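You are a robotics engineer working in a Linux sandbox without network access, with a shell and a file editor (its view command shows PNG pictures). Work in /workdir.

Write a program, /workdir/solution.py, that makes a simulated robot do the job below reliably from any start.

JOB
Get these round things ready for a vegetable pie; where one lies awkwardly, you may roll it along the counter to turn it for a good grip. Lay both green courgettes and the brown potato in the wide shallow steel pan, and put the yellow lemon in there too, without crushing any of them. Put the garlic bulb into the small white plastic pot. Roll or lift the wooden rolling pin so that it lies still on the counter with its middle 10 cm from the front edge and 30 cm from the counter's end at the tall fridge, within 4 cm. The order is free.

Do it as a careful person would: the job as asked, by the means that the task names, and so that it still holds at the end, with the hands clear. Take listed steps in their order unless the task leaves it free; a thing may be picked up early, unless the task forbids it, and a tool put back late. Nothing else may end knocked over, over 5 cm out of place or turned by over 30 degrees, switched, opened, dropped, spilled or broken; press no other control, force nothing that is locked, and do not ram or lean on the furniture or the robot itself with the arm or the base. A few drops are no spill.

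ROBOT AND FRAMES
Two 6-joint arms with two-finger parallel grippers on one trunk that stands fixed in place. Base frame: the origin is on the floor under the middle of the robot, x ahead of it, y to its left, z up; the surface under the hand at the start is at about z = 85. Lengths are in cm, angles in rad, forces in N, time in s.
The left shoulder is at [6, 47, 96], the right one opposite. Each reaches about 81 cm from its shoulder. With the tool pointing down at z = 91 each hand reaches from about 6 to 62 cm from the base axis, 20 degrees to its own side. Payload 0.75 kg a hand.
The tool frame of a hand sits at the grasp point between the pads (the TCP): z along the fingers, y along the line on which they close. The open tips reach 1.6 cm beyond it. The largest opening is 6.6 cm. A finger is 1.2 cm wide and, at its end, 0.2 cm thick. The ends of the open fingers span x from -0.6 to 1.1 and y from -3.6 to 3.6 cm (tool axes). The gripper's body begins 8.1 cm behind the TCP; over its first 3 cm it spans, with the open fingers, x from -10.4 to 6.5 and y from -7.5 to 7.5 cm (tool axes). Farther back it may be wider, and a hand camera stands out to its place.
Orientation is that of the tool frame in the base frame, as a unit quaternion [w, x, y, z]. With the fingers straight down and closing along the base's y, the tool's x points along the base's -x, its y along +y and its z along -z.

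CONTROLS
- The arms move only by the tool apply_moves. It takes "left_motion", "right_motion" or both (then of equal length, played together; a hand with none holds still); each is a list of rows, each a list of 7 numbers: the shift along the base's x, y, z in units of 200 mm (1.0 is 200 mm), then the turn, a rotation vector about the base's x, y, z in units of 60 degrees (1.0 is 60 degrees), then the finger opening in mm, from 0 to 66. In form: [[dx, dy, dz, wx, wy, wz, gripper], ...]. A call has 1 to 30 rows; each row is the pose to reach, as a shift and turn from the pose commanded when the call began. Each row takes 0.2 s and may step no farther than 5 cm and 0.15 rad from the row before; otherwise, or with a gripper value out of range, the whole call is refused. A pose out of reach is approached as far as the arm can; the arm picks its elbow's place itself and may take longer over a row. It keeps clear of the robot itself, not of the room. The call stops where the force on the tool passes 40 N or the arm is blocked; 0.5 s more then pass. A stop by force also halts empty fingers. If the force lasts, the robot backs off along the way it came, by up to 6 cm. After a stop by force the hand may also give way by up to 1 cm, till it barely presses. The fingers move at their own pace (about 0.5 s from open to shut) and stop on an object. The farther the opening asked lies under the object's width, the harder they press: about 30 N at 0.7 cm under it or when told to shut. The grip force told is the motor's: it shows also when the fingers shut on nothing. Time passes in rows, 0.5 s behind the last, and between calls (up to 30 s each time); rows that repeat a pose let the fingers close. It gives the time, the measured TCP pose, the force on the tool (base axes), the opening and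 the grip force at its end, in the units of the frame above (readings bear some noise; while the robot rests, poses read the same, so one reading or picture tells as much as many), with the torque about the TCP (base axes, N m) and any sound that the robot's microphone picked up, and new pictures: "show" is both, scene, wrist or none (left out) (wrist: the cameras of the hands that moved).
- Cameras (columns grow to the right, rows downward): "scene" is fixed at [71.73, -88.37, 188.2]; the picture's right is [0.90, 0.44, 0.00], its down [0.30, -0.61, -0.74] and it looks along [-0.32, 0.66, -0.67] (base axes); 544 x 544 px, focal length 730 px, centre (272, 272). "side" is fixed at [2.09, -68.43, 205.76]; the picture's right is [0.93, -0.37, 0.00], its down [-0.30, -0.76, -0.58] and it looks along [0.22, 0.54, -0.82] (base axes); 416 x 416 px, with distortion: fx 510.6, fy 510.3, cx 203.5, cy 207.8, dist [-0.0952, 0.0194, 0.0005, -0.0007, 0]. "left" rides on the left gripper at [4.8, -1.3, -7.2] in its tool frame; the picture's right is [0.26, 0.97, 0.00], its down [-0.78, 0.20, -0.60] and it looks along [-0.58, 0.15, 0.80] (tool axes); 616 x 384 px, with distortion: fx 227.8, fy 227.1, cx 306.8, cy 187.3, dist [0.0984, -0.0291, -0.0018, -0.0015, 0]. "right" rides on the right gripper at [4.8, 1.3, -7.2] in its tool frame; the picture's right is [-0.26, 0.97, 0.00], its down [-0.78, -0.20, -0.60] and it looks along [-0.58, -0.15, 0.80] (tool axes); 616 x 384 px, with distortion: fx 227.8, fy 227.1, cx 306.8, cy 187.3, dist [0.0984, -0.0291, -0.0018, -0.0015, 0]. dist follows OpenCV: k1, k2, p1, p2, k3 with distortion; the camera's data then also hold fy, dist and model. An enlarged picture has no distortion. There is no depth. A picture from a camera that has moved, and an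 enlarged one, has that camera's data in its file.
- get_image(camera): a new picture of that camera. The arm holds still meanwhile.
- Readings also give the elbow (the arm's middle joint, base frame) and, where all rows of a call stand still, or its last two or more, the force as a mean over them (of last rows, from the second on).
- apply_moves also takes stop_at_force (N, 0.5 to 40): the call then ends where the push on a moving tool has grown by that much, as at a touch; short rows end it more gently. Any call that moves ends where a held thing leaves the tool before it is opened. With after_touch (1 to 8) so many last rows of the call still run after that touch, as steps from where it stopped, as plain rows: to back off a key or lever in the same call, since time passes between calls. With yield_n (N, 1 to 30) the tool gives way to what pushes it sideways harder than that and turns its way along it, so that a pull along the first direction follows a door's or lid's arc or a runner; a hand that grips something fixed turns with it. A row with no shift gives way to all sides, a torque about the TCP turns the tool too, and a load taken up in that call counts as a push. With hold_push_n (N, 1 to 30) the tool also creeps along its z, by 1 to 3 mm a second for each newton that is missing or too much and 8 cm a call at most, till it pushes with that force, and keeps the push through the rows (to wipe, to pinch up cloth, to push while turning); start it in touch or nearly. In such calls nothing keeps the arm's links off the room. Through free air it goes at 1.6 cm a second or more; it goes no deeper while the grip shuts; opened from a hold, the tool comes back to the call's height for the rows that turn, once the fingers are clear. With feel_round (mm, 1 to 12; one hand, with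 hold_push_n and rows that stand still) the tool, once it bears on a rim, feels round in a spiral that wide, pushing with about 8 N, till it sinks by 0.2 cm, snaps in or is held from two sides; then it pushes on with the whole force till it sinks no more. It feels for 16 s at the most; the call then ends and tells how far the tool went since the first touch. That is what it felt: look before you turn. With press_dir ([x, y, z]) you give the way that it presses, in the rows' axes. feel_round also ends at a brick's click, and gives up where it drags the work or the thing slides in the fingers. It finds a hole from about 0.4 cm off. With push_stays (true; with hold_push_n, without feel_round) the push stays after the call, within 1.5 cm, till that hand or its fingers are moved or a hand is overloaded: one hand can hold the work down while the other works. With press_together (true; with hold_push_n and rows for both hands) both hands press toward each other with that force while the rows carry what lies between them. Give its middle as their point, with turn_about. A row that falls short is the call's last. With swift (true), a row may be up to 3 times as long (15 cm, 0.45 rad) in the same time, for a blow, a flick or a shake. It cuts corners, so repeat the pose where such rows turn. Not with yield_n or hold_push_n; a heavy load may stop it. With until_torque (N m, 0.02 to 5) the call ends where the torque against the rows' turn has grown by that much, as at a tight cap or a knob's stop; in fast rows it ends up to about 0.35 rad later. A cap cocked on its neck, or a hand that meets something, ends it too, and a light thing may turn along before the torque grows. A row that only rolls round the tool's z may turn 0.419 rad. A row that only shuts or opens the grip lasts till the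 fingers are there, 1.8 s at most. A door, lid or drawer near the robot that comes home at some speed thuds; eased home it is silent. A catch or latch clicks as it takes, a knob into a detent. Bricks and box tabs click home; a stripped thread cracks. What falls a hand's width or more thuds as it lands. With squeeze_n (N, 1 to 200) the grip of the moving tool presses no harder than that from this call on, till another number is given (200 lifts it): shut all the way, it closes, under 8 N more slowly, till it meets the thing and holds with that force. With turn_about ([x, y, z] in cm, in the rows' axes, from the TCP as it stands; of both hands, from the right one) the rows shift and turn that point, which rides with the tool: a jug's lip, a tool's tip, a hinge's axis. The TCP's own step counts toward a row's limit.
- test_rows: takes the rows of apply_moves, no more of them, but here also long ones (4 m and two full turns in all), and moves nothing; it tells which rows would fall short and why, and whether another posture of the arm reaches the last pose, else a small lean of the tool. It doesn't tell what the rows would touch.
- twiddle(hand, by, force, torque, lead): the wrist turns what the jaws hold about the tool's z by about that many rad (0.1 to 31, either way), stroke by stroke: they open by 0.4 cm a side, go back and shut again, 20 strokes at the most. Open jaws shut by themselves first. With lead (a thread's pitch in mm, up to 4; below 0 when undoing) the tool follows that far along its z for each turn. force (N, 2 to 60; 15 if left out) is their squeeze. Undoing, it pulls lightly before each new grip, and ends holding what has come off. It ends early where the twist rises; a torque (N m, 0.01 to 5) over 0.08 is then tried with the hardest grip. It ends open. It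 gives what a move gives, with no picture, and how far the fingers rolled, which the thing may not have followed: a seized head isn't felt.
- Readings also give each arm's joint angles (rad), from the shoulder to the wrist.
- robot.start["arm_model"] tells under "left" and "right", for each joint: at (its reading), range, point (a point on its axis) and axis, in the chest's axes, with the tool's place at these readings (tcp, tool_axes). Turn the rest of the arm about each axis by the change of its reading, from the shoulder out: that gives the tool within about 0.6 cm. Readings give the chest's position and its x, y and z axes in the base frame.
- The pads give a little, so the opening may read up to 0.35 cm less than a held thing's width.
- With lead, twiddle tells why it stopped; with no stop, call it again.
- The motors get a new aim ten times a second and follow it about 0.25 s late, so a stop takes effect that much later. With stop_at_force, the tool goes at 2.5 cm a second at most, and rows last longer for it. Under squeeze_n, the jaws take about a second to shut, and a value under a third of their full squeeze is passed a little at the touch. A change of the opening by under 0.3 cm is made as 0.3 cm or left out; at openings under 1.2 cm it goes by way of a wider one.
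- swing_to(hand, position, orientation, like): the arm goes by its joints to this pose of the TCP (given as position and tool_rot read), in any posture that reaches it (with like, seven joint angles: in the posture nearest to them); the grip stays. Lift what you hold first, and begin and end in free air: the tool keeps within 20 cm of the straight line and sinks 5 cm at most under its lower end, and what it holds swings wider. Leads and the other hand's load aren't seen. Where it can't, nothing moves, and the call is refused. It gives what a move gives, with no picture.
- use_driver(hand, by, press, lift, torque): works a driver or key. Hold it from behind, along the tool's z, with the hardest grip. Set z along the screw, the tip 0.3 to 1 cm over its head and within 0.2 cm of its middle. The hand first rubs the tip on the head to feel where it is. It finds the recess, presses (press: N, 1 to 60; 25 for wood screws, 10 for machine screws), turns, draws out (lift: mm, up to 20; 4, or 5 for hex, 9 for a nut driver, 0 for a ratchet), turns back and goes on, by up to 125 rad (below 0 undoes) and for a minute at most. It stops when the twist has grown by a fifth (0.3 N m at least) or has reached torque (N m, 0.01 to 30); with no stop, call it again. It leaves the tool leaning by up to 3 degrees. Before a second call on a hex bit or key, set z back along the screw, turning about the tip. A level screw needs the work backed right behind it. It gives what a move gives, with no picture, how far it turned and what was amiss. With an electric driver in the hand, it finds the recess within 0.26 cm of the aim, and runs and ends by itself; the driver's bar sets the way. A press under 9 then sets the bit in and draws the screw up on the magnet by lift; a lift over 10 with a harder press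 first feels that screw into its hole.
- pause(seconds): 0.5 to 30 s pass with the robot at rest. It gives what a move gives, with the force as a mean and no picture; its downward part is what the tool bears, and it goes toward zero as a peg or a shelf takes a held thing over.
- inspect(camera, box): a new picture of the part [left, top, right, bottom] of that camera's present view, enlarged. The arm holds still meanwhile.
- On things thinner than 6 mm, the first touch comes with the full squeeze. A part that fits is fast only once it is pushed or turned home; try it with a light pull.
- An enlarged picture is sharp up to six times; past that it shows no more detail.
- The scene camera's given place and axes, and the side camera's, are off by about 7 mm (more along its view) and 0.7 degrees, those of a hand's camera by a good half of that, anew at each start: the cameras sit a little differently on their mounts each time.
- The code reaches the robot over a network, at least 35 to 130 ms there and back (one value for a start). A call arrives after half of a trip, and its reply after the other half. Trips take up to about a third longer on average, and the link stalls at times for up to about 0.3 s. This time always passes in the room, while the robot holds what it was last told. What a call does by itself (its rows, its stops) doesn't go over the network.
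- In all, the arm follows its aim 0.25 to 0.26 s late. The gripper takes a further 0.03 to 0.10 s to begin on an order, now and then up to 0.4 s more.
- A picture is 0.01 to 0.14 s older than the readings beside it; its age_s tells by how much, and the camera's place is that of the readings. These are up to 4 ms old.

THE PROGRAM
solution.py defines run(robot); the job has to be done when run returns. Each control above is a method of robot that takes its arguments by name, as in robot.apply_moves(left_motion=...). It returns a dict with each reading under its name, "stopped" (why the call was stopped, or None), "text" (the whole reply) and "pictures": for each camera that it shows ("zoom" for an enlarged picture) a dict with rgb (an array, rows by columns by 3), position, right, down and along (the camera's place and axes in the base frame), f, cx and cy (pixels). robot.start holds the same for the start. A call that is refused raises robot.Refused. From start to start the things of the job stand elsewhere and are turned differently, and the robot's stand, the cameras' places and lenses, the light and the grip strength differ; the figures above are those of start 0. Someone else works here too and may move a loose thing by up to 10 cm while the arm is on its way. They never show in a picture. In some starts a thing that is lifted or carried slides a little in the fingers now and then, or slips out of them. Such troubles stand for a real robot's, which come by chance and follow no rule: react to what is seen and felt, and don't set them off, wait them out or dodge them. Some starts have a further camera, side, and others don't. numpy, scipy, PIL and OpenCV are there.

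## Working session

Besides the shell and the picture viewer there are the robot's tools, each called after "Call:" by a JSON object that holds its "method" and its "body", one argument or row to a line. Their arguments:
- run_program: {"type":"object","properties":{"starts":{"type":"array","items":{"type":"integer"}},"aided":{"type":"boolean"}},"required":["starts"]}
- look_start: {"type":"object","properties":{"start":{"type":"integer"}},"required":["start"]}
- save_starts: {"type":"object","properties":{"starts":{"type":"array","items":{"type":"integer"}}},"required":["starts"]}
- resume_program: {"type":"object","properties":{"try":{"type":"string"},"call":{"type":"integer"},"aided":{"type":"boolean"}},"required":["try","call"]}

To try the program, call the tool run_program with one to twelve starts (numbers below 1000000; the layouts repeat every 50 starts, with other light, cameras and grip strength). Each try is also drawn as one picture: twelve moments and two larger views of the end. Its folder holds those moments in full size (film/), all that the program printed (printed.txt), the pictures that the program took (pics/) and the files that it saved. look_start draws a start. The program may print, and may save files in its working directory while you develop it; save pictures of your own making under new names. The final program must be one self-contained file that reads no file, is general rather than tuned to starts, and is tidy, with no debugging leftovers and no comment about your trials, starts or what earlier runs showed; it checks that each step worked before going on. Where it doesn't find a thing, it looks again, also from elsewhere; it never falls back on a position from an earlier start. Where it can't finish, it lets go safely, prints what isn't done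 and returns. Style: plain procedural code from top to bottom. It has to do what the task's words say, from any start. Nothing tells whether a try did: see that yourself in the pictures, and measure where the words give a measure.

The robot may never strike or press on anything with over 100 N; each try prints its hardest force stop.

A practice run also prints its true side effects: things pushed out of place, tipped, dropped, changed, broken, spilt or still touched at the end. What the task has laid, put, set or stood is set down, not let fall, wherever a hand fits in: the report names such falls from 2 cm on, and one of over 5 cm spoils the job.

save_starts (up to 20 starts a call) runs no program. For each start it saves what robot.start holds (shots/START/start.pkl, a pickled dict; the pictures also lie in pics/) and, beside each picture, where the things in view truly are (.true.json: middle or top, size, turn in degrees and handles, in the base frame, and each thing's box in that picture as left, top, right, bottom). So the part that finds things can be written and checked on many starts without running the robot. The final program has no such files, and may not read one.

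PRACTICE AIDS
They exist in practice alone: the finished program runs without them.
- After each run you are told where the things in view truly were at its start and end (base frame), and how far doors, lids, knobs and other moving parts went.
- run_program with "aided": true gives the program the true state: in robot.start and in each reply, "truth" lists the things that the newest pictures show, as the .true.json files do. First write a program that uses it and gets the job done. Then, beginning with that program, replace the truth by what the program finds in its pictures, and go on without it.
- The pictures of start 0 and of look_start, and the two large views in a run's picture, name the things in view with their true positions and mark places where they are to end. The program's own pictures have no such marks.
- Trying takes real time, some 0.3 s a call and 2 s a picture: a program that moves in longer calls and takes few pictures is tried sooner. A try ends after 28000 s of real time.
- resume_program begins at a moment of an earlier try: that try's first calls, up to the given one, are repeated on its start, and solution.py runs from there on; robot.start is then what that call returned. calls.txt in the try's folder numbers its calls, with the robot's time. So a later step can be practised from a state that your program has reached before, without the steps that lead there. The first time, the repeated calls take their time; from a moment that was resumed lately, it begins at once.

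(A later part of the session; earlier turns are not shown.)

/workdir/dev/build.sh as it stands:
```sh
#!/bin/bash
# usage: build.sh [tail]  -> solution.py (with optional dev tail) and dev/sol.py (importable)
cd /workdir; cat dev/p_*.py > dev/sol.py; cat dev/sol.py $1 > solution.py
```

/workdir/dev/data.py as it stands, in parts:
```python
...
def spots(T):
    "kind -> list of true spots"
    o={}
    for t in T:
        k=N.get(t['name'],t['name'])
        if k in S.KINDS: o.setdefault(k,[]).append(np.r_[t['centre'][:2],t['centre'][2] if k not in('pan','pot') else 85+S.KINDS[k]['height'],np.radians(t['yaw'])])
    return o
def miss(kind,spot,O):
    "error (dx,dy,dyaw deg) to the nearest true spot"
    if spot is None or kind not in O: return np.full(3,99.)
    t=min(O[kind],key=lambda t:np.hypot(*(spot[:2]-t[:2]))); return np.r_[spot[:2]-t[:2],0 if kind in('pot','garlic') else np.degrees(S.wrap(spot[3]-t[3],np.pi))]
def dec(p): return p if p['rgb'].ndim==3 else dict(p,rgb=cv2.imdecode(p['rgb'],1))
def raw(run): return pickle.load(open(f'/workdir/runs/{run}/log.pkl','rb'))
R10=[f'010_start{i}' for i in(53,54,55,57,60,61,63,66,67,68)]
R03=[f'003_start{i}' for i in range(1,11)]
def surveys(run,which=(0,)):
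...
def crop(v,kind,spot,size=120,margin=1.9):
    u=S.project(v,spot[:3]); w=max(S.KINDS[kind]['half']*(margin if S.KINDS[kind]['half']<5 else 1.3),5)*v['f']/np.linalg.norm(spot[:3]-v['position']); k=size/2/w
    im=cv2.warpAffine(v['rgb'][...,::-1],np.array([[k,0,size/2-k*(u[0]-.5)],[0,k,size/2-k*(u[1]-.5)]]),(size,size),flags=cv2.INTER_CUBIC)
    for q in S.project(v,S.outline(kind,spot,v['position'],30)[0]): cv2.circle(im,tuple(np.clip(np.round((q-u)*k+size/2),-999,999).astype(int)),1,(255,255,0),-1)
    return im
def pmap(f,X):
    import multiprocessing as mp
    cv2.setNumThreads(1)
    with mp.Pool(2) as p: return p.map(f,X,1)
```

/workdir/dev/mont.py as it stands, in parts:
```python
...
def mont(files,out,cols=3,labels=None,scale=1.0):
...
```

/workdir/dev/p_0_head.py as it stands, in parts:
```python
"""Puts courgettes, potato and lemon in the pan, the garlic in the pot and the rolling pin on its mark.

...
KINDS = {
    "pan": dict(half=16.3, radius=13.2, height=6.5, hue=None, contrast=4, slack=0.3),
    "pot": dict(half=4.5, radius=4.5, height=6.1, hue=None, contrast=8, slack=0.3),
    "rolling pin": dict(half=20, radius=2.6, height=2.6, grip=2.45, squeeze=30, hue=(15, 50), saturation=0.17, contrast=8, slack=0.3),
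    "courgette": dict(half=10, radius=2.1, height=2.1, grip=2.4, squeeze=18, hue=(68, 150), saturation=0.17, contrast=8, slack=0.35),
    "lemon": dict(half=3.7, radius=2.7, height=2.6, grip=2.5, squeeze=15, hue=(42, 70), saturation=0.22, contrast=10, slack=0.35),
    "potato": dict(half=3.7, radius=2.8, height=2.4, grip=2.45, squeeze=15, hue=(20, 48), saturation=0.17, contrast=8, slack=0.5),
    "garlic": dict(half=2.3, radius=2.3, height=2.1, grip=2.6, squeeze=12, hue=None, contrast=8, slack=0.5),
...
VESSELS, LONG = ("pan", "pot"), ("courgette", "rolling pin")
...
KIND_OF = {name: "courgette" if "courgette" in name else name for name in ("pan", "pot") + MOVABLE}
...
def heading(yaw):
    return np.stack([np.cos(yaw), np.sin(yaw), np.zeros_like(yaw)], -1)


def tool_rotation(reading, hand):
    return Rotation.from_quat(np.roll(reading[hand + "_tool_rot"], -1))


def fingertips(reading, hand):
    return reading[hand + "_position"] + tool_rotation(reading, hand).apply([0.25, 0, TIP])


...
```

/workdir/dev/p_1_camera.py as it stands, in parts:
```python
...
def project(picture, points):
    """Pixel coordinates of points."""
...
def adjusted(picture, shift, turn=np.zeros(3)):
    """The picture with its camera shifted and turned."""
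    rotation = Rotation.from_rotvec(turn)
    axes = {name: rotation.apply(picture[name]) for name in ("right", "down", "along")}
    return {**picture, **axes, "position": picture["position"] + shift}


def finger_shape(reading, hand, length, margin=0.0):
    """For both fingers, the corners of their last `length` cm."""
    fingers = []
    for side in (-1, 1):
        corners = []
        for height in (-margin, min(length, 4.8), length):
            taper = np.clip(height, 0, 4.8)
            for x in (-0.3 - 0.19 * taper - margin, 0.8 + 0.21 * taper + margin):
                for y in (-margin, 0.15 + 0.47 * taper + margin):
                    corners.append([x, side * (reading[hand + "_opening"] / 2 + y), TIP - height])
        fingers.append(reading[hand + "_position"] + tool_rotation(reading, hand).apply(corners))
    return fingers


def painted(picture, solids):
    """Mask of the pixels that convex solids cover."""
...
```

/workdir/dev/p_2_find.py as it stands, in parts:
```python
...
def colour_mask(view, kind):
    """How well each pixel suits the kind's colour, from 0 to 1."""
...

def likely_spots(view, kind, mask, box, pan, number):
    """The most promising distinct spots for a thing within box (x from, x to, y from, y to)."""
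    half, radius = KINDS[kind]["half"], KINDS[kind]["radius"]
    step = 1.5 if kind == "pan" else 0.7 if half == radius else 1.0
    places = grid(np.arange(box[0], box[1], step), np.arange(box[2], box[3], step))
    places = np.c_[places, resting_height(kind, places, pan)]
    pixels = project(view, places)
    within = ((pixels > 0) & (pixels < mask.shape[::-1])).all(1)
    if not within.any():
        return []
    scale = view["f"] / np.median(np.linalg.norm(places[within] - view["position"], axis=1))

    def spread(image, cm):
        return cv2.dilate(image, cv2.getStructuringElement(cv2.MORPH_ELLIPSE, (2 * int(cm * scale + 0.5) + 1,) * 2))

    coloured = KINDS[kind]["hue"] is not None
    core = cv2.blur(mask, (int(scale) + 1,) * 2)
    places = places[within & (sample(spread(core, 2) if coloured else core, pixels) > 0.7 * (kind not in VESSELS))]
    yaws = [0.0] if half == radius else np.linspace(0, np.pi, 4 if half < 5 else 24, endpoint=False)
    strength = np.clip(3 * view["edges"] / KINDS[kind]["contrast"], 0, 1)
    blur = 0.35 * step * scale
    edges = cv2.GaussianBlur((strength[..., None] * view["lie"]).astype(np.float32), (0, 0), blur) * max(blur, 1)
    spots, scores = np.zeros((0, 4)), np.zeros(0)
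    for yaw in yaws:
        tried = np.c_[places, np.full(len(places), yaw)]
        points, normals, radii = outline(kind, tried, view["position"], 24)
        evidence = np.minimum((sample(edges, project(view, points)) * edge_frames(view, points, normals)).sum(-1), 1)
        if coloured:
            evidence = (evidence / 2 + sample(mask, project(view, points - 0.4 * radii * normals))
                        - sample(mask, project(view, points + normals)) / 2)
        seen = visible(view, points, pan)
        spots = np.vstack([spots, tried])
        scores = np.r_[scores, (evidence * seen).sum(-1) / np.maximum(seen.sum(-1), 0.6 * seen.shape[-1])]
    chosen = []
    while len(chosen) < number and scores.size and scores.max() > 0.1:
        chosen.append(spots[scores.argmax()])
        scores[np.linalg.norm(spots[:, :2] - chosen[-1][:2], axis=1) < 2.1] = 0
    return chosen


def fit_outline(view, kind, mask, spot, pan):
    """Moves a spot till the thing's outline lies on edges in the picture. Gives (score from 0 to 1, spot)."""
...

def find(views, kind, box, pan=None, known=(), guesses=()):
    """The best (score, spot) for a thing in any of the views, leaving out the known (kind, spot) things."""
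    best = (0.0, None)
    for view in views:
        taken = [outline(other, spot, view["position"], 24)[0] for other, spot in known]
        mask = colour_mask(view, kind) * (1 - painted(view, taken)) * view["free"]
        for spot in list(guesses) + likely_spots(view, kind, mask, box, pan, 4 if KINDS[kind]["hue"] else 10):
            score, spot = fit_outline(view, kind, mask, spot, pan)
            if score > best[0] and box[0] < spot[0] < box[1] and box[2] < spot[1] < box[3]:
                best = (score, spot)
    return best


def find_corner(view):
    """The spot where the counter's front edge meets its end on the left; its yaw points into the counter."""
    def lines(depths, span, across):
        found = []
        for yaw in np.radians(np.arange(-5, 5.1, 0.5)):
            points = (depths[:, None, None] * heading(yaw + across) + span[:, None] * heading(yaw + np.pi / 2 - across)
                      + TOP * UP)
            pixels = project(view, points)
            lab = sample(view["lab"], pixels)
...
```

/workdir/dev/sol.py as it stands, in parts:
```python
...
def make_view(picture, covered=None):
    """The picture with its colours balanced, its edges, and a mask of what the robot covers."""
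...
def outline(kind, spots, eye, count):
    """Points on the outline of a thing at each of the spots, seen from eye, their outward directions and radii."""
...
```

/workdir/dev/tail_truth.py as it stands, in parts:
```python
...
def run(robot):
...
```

View /workdir/dev/a.jpg

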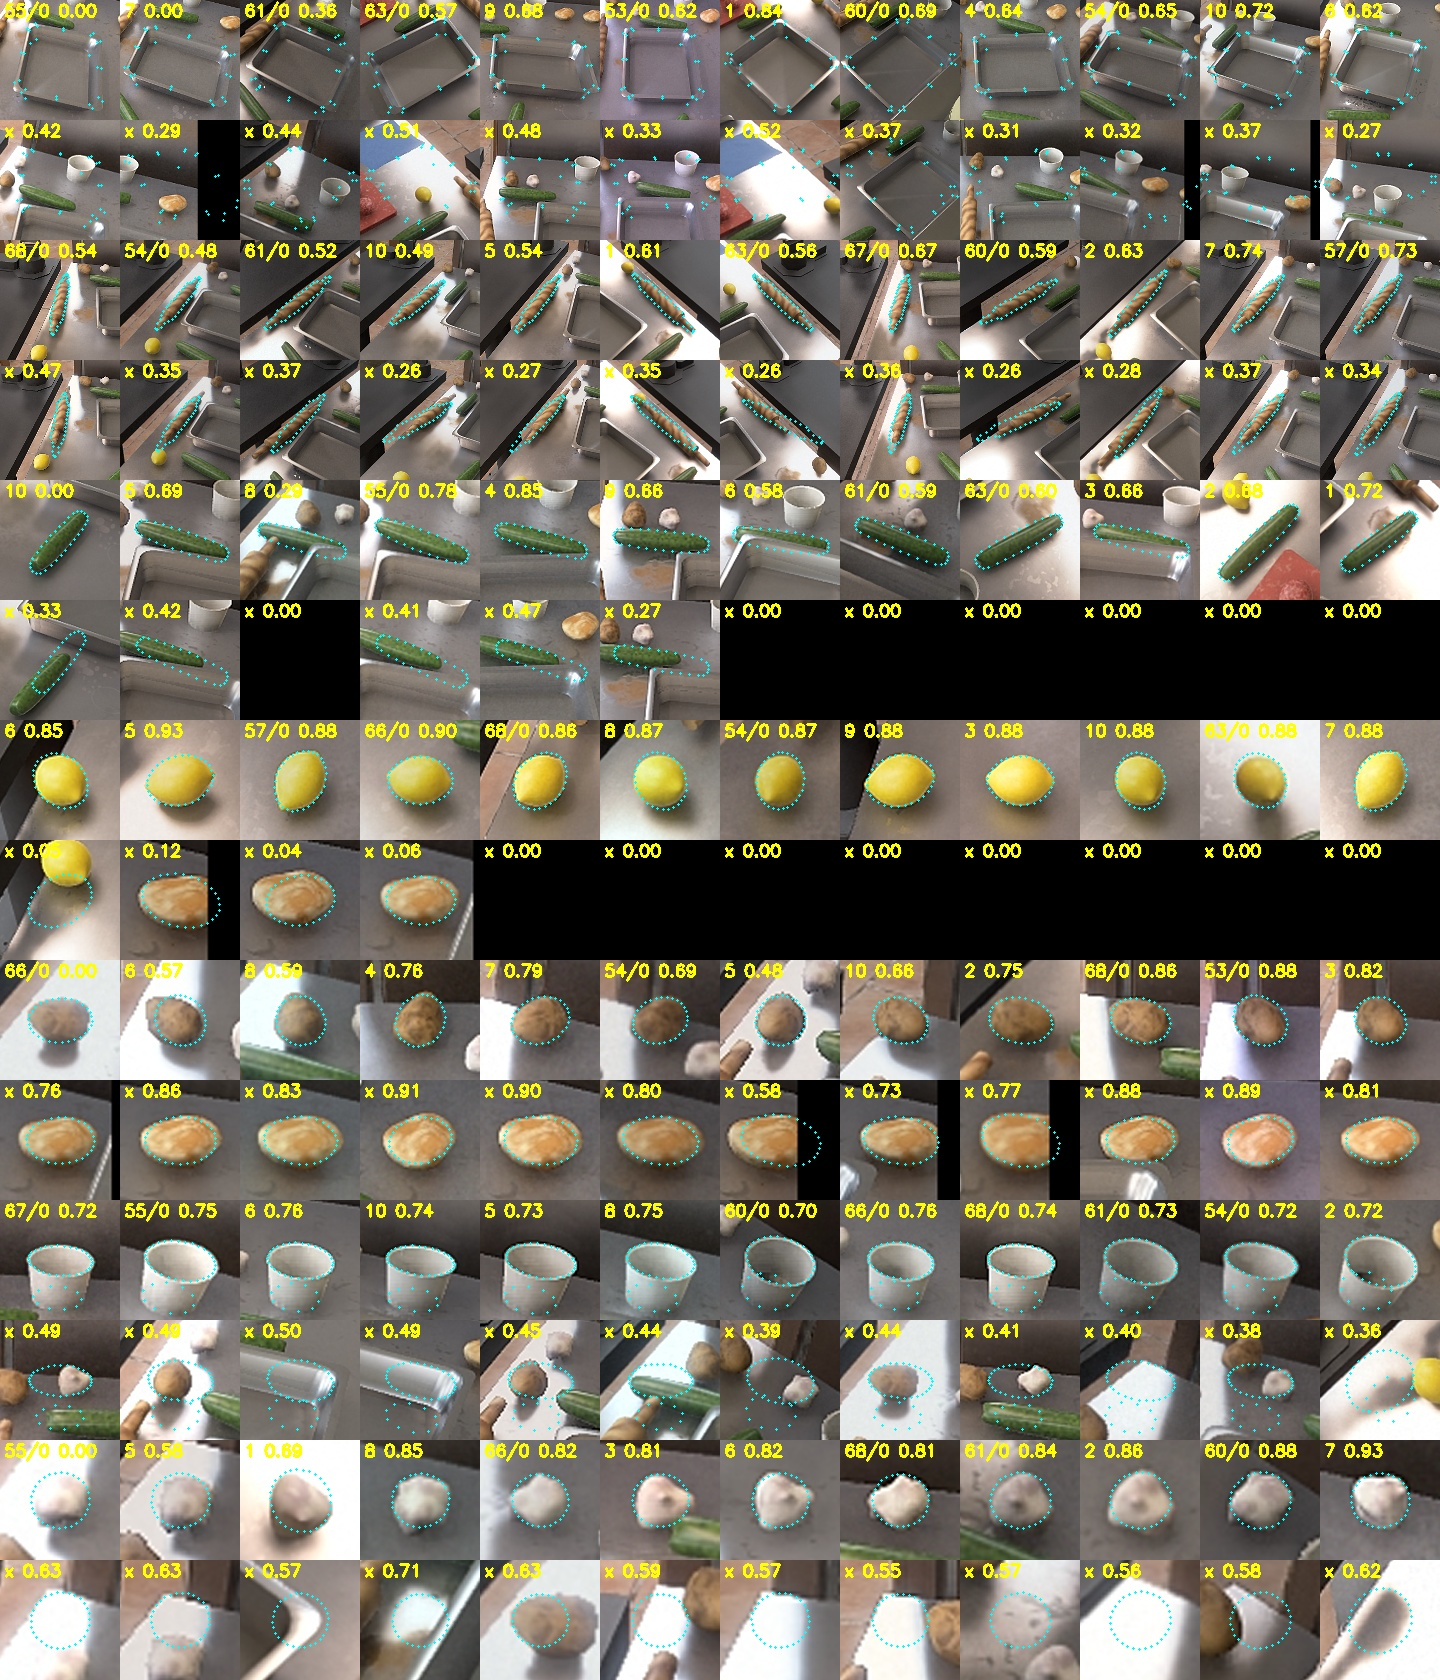

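```bash
cd /workdir; python3 - <<'E'
p='dev/p_1_camera.py'; s=open(p).read()
s=s.replace('''            for x in (-0.3 - 0.19 * taper - margin, 0.8 + 0.21 * taper + margin):''','''            for x in (-0.3 - 0.19 * taper - margin, 0.8 + 0.21 * taper + 0.5 * max(height - 4.8, 0) + margin):''')
open(p,'w').write(s)
p='dev/p_5_look.py'; s=open(p).read()
s+='''

def hand_view(job, hand):
    """The view of a hand's camera in the last reply, or a new one."""
    picture = job.reading["pictures"].get(hand) or job.robot.get_image(camera=hand)["pictures"][hand]
    picture = adjusted(picture, tool_rotation(job.reading, hand).apply(job.mount[hand]))
    return make_view(picture, painted(picture, finger_shape(job.reading, hand, 7, 0.12)))
'''
open(p,'w').write(s)
E
dev/build.sh dev/tail_truth.py
cat >> dev/data.py <<'E'
def hview(L,i):
    r=L[i]; h=[h for h in S.HANDS if h in r['pictures']][0]; r=dict(r,pictures={h:dec(r['pictures'][h])})
    return h,S.hand_view(NS(reading=r,mount=L[0]['cal'][1]),h)
def truth_at(L,i):
    "true spots by kind, from the newest truth that has them"
    O={}
    for j in range(i,-1,-1):
        if L[j].get('truth') and (j==i or L[j].get('look')=='survey' or j==0):
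            for k,v in spots(L[j]['truth']).items():
                if k not in O: O[k]=v
                elif k=='courgette' and len(O[k])<2 and len(v)==2: O[k]=O[k]+[max(v,key=lambda s:np.linalg.norm(s[:2]-O[k][0][:2]))]
            if j<i: break
    return O
E
python3 - <<'E'
import sys; sys.path.insert(0,'/workdir/dev')
from data import *
ims=[]
for run,idx in(('010_start53',(26,28,37,150)),('010_start66',(30,61,70,117)),('010_start60',(43,51,197,199))):
    L=raw(run); H=[i for i,r in enumerate(L) if any(h in r['pictures'] for h in S.HANDS)]
    for i in idx:
        i=min(H,key=lambda j:abs(j-i)); h,v=hview(L,i); im=v['rgb'][...,::-1].copy(); im[cv2.morphologyEx(v['free'],cv2.MORPH_GRADIENT,np.ones((2,2)))>0]=(0,255,255)
        for k,ss in truth_at(L,i).items():
            for s in ss:
                for q in S.project(v,S.outline(k,s,v['position'],60)[0]): cv2.circle(im,tuple(np.clip(np.round(q),-999,999).astype(int)),2,(255,255,0),-1)
        ims.append(im)
mont(ims,'dev/a.jpg',4,None,.7)
E
```

```text
(no output)
```

View /workdir/dev/a.jpg

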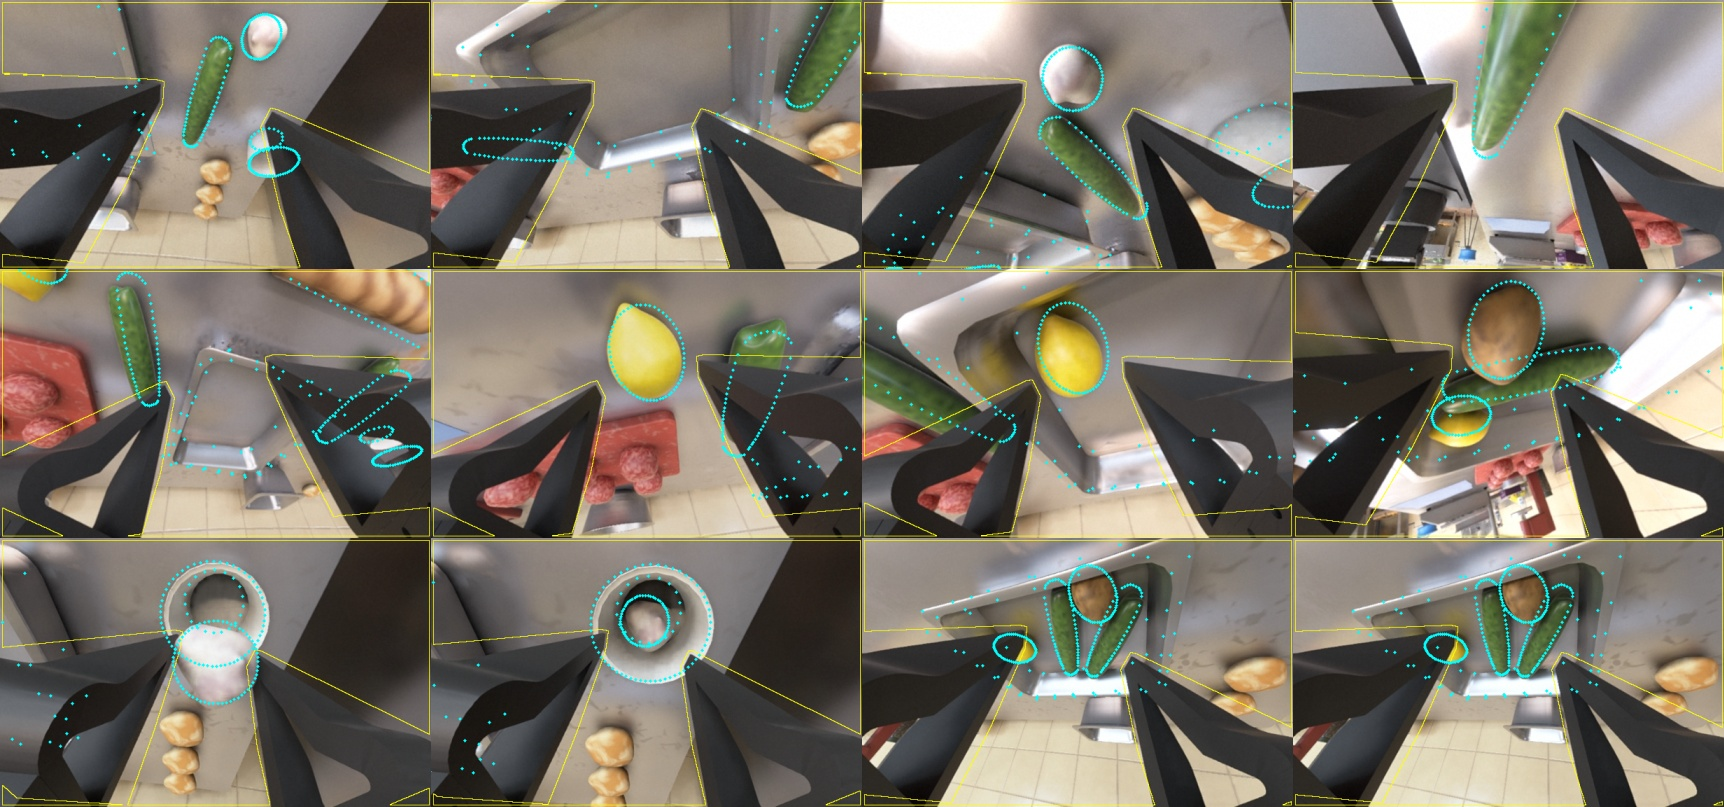

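```bash
cd /workdir; python3 - <<'E'
p='dev/p_2_find.py'; s=open(p).read()
old=s[s.index('def find('):s.index('def find_corner(')]
new='''def sightings(view, kind, box, pan=None, known=(), guesses=()):
    """The (score, spot) fits of a thing within box, best first; the known (kind, spot) things hide what they cover."""
    taken = [outline(other, spot, view["position"], 24)[0] for other, spot in known
             if other != "pan" and (spot[:3] - view["position"]) @ view["along"] > KINDS[other]["half"] / 2]
    view = {**view, "free": view["free"] * (1 - painted(view, taken))}
    mask = colour_mask(view, kind) * view["free"]
    fits = [(*fit_outline(view, kind, mask, spot, pan), fit_outline.info) for spot in [*guesses, *likely_spots(view, kind, mask, box, pan)]]
    return sorted((fit for fit in fits if box[0] < fit[1][0] < box[1] and box[2] < fit[1][1] < box[3]),
                  key=lambda fit: -fit[0])


'''
s=s.replace(old,new)
s=s.replace('def likely_spots(view, kind, mask, box, pan, number):','def likely_spots(view, kind, mask, box, pan):')
s=s.replace('outline(kind, tried, view["position"], 24)','outline(kind, tried, view["position"], 60 if kind == "pan" else 24)')
s=s.replace('while len(chosen) < number and scores.size and scores.max() > 0.1:','while len(chosen) < (8 if coloured else 20) and scores.size and scores.max() > 0.05:')
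s=s.replace('0.7 * (kind not in VESSELS)','0.5 * (kind not in VESSELS)')
open(p,'w').write(s)
p='dev/p_0_head.py'; s=open(p).read()
s=s.replace('hue=(20, 48), saturation=0.17','hue=(20, 46), saturation=0.12').replace('hue=(15, 50), saturation=0.17','hue=(15, 50), saturation=0.14').replace('hue=(68, 150), saturation=0.17','hue=(68, 150), saturation=0.14')
open(p,'w').write(s)
s=open('dev/data.py').read()
s+='''
def stats(nm,I):
    if not I: return
    hsv=np.array([cv2.cvtColor(cv2.cvtColor(np.float32([[i['lab']]]),cv2.COLOR_Lab2RGB),cv2.COLOR_RGB2HSV)[0,0] for i in I]); pc=lambda x:np.percentile(x,[0,20,50,80,100])
    print('   ',nm,len(I),'H',pc((hsv[:,0]+90)%360-90).round(),'S',pc(hsv[:,1]),'V/g',pc(hsv[:,2]/[i['grey'] for i in I]),'sd',pc([i['sd'] for i in I]).round(1),'swell',pc([i['swell'] for i in I]))
def judge(kind,lab,R,O,truth,v0,t0):
    "R: (score,spot,info,view)"
    R=sorted(R,key=lambda r:-r[0]); far=lambda r,t:np.hypot(*(r[1]-t)[:2]) if kind not in S.LONG else np.hypot((r[1]-t)[:3]@S.heading(t[3])*.6,(r[1]-t)[:3]@S.heading(t[3]+np.pi/2))
    good=[r for r in R if far(r,truth)<2.5]; bad=[r for r in R if all(far(r,t)>3 for t in O[kind])]
    g=good[0] if good else None; b=bad[0] if bad else None
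    e=miss(kind,g[1],O) if g else np.zeros(3)
    if kind in S.LONG: e[:2]=e[:2]@S.heading(truth[3])[:2],e[:2]@S.heading(truth[3]+np.pi/2)[:2]
    return (kind,lab,g[0] if g else 0,e,b[0] if b else 0,crop(g[3],kind,g[1]) if g else crop(v0,kind,truth),crop(b[3],kind,b[1]) if b else np.zeros((120,120,3),np.uint8),time.time()-t0,g and g[2],b and b[2])
def report(R,kinds,verbose=True,n=12):
    ims=[];labs=[]
    for kind in kinds:
        Q=[r for r in R if r[0]==kind]; E=np.array([r[3] for r in Q])
        print(kind,len(Q),'true',np.percentile([r[2] for r in Q],[0,10,50,100]),'false',np.percentile([r[4] for r in Q],[50,90,100]),'wrong',[r[1] for r in Q if r[4]>=r[2]][:8],'rms',np.sqrt((E**2).mean(0)),'max',np.abs(E).max(0),f'{np.mean([r[7] for r in Q]):.1f}s')
        if verbose and kind not in S.VESSELS: stats('true',[r[8] for r in Q if r[8]]); stats('false',[r[9] for r in Q if r[9] and r[4]>.3])
        A=sorted(Q,key=lambda r:r[2])[:n*2//3]; B=sorted(Q,key=lambda r:-r[4])[:n-len(A)]
        ims+=[r[5] for r in A]+[r[6] for r in B]; labs+=[f'{r[1]} {r[2]:.2f}' for r in A]+[f'x{r[1]} {r[4]:.2f}' for r in B]
    mont(ims,'/workdir/dev/a.jpg',n,labs)
'''
open('dev/data.py','w').write(s)
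E
cat > dev/t_scene.py <<'E'
from data import *
kinds=sys.argv[1].split(','); which=eval(sys.argv[2]) if len(sys.argv)>2 else (0,)
ORDER=['pan','rolling pin','courgette','lemon','pot','potato','garlic']
def one(run):
    out=[]
    for lab,P,O,c in surveys(run,which):
        V=[S.make_view(p) for p in P[:int(os.environ.get('NV',1))]]; box=(c[0]+2,c[0]+58,-60,c[1])
        if np.linalg.norm(O['pot'][0][:2]-O['pan'][0][:2])>60 or O['pot'][0][0]<20: continue
        for kind in kinds:
            if kind not in O or kind=='garlic' and np.hypot(*(O[kind][0]-O['pot'][0])[:2])<3: continue
            t0=time.time(); known=[(k,s) for k in ORDER[1:ORDER.index(kind)] for s in O.get(k,[])]
            R=[(*f,v) for v in V for f in S.sightings(v,kind,box if kind!='pan' else np.add(box,(10,0,0,-12)),O['pan'][0] if kind!='pan' else None,known)]
            out+=[judge(kind,lab,R,O,t,V[0],t0) for t in O[kind]]
    return out
report(sum(pmap(one,R10+R03),[]),kinds,os.environ.get('V'))
E
cat > dev/t_hand.py <<'E'
from data import *
kinds=sys.argv[1].split(','); mode=sys.argv[2]
def one(run):
    out=[]; L=raw(run); st=None; n=0
    for i,r in enumerate(L):
        if 'step' in r: st=r['step']; th=r['things']; n=0
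        if not st or r['tag']!=st['name'] or not any(h in r['pictures'] for h in S.HANDS): continue
        kind=S.KIND_OF[st['name']]; look=r.get('look','after'); n+=look=='close'
        if {'close':f'close{n}'}.get(look,look)!=mode: continue
        if kind=='garlic' and mode=='above': kind='pot'
        if kind not in kinds: continue
        h,v=hview(L,i); O=truth_at(L,i); t=min(O[kind],key=lambda s:np.linalg.norm(s[:2]-r[h+'_position'][:2])); t0=time.time()
        if t[2]>89 and kind!='pot' or np.linalg.norm(t[:2]-r[h+'_position'][:2])>14: continue
        known=[(k,s) for k,ss in O.items() for s in ss if s is not t and not(k=='pot' and mode=='after' and kind=='garlic')]
        g=t+np.random.default_rng(i).normal(0,1,4)*[.6,.6,0,.05 if kind in S.LONG else .3]
        R=[(*f,v) for f in S.sightings(v,kind,np.repeat(t[:2],2)+[-12,12,-12,12],O['pan'][0],known,[g])]
        out.append(judge(kind,f'{run[9:]}/{i}',R,O,t,v,t0))
    return out
report(sum(pmap(one,R10),[]),kinds,os.environ.get('V'))
E
dev/build.sh dev/tail_truth.py; export OMP_NUM_THREADS=1; V=1 python3 dev/t_hand.py "rolling pin,courgette,lemon,potato,garlic" close1 2>&1| head -30;  cp dev/a.jpg dev/b.jpg; python3 dev/t_hand.py "rolling pin,courgette,lemon,potato,garlic" close2 2>&1| head -30; python3 -c "
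import cv2,numpy as np; cv2.imwrite('dev/a.jpg',np.vstack([cv2.imread('dev/b.jpg'),cv2.imread('dev/a.jpg')]))"
```

```text
rolling pin 14 true [0.75 0.76 0.79 0.92] false [0.53 0.59 0.6 ] wrong [] rms [1.44 0.55 2.04] max [3.46 1.32 4.22] 0.7s
    true 14 H [30. 32. 33. 33. 34.] S [0.31 0.33 0.34 0.36 0.39] V/g [1.39 1.55 1.57 1.61 1.75] sd [10.1 11.5 12.3 12.5 13.8] swell [-0.04 -0.    0.01  0.05  0.14]
    false 12 H [22. 31. 32. 33. 34.] S [0.23 0.29 0.33 0.35 0.38] V/g [1.12 1.44 1.57 1.6  1.81] sd [ 9.8 11.4 12.  12.5 28.9] swell [-0.04 -0.02  0.01  0.06  0.27]
courgette 36 true [0.76 0.9  0.92 0.94] false [0.48 0.59 0.62] wrong [] rms [1.54 0.41 2.24] max [3.72 1.21 3.71] 0.5s
    true 36 H [ 91.  94.  96.  97. 108.] S [0.26 0.39 0.42 0.44 0.45] V/g [0.67 0.73 0.82 0.89 1.04] sd [ 3.1  4.2  5.7  7.8 12.1] swell [-0.18 -0.08 -0.04  0.01  0.15]
    false 27 H [ 85.  94.  97.  98. 103.] S [0.23 0.33 0.41 0.43 0.47] V/g [0.67 0.69 0.85 0.89 0.97] sd [ 3.3  3.9  5.3 10.2 11.7] swell [-0.1  -0.04 -0.01  0.03  0.05]
lemon 10 true [0.81 0.83 0.89 0.94] false [0.02 0.04 0.08] wrong [] rms [0.17 0.89 3.77] max [0.3  1.56 8.3 ] 0.3s
    true 10 H [49. 52. 55. 56. 60.] S [0.44 0.49 0.52 0.56 0.62] V/g [1.43 1.58 1.69 1.81 1.85] sd [3.5 4.2 5.1 6.8 8.3] swell [-0.11 -0.05 -0.03  0.02  0.09]
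potato 10 true [0.86 0.87 0.93 0.96] false [0.3  0.34 0.41] wrong [] rms [0.88 0.81 9.47] max [ 2.27  1.21 12.97] 0.4s
    true 10 H [33. 34. 36. 36. 37.] S [0.39 0.39 0.4  0.42 0.44] V/g [1.15 1.15 1.23 1.3  1.35] sd [ 8.8  9.5 10.8 11.1 11.8] swell [-0.18 -0.09 -0.06 -0.05 -0.02]
    false 5 H [22. 25. 27. 28. 32.] S [0.17 0.19 0.2  0.26 0.36] V/g [0.37 0.39 0.49 1.15 1.57] sd [1.6 1.7 2.4 3.6 4.5] swell [-0.64 -0.21  0.1   0.11  0.15]
garlic 10 true [0.82 0.84 0.92 0.94] false [0.32 0.42 0.51] wrong [] rms [0.38 0.83 0.  ] max [0.7  1.81 0.  ] 0.6s
    true 10 H [-76. -13.   3. 226. 255.] S [0.01 0.02 0.05 0.06 0.07] V/g [1.57 1.58 1.68 1.87 1.93] sd [ 2.9  4.3  7.6 10.4 12.1] swell [-0.18 -0.08 -0.05 -0.03 -0.01]
    false 6 H [ -9.  -1. 111. 227. 228.] S [0.03 0.03 0.06 0.1  0.15] V/g [1.15 1.23 1.28 1.37 1.72] sd [0.9 1.3 2.9 5.  5.7] swell [-0.49 -0.17 -0.05  0.21  0.34]
rolling pin 14 true [0.6  0.73 0.8  0.87] false [0.4  0.62 0.75] wrong ['66/128'] rms [1.29 0.31 2.24] max [2.89 0.74 4.54] 0.6s
courgette 36 true [0.67 0.82 0.91 0.92] false [0.26 0.39 0.59] wrong [] rms [1.56 0.28 2.58] max [3.29 0.76 5.31] 0.4s
lemon 10 true [0.   0.72 0.9  0.94] false [0.   0.05 0.12] wrong ['66/58'] rms [0.17 0.58 8.36] max [ 0.35  1.22 24.01] 0.3s
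potato 10 true [0.89 0.9  0.92 0.97] false [0.26 0.39 0.47] wrong [] rms [0.58 0.43 9.55] max [ 1.34  1.09 14.19] 0.4s
garlic 10 true [0.62 0.67 0.9  0.93] false [0.35 0.49 0.62] wrong [] rms [0.32 0.43 0.  ] max [0.68 0.85 0.  ] 0.5s
```

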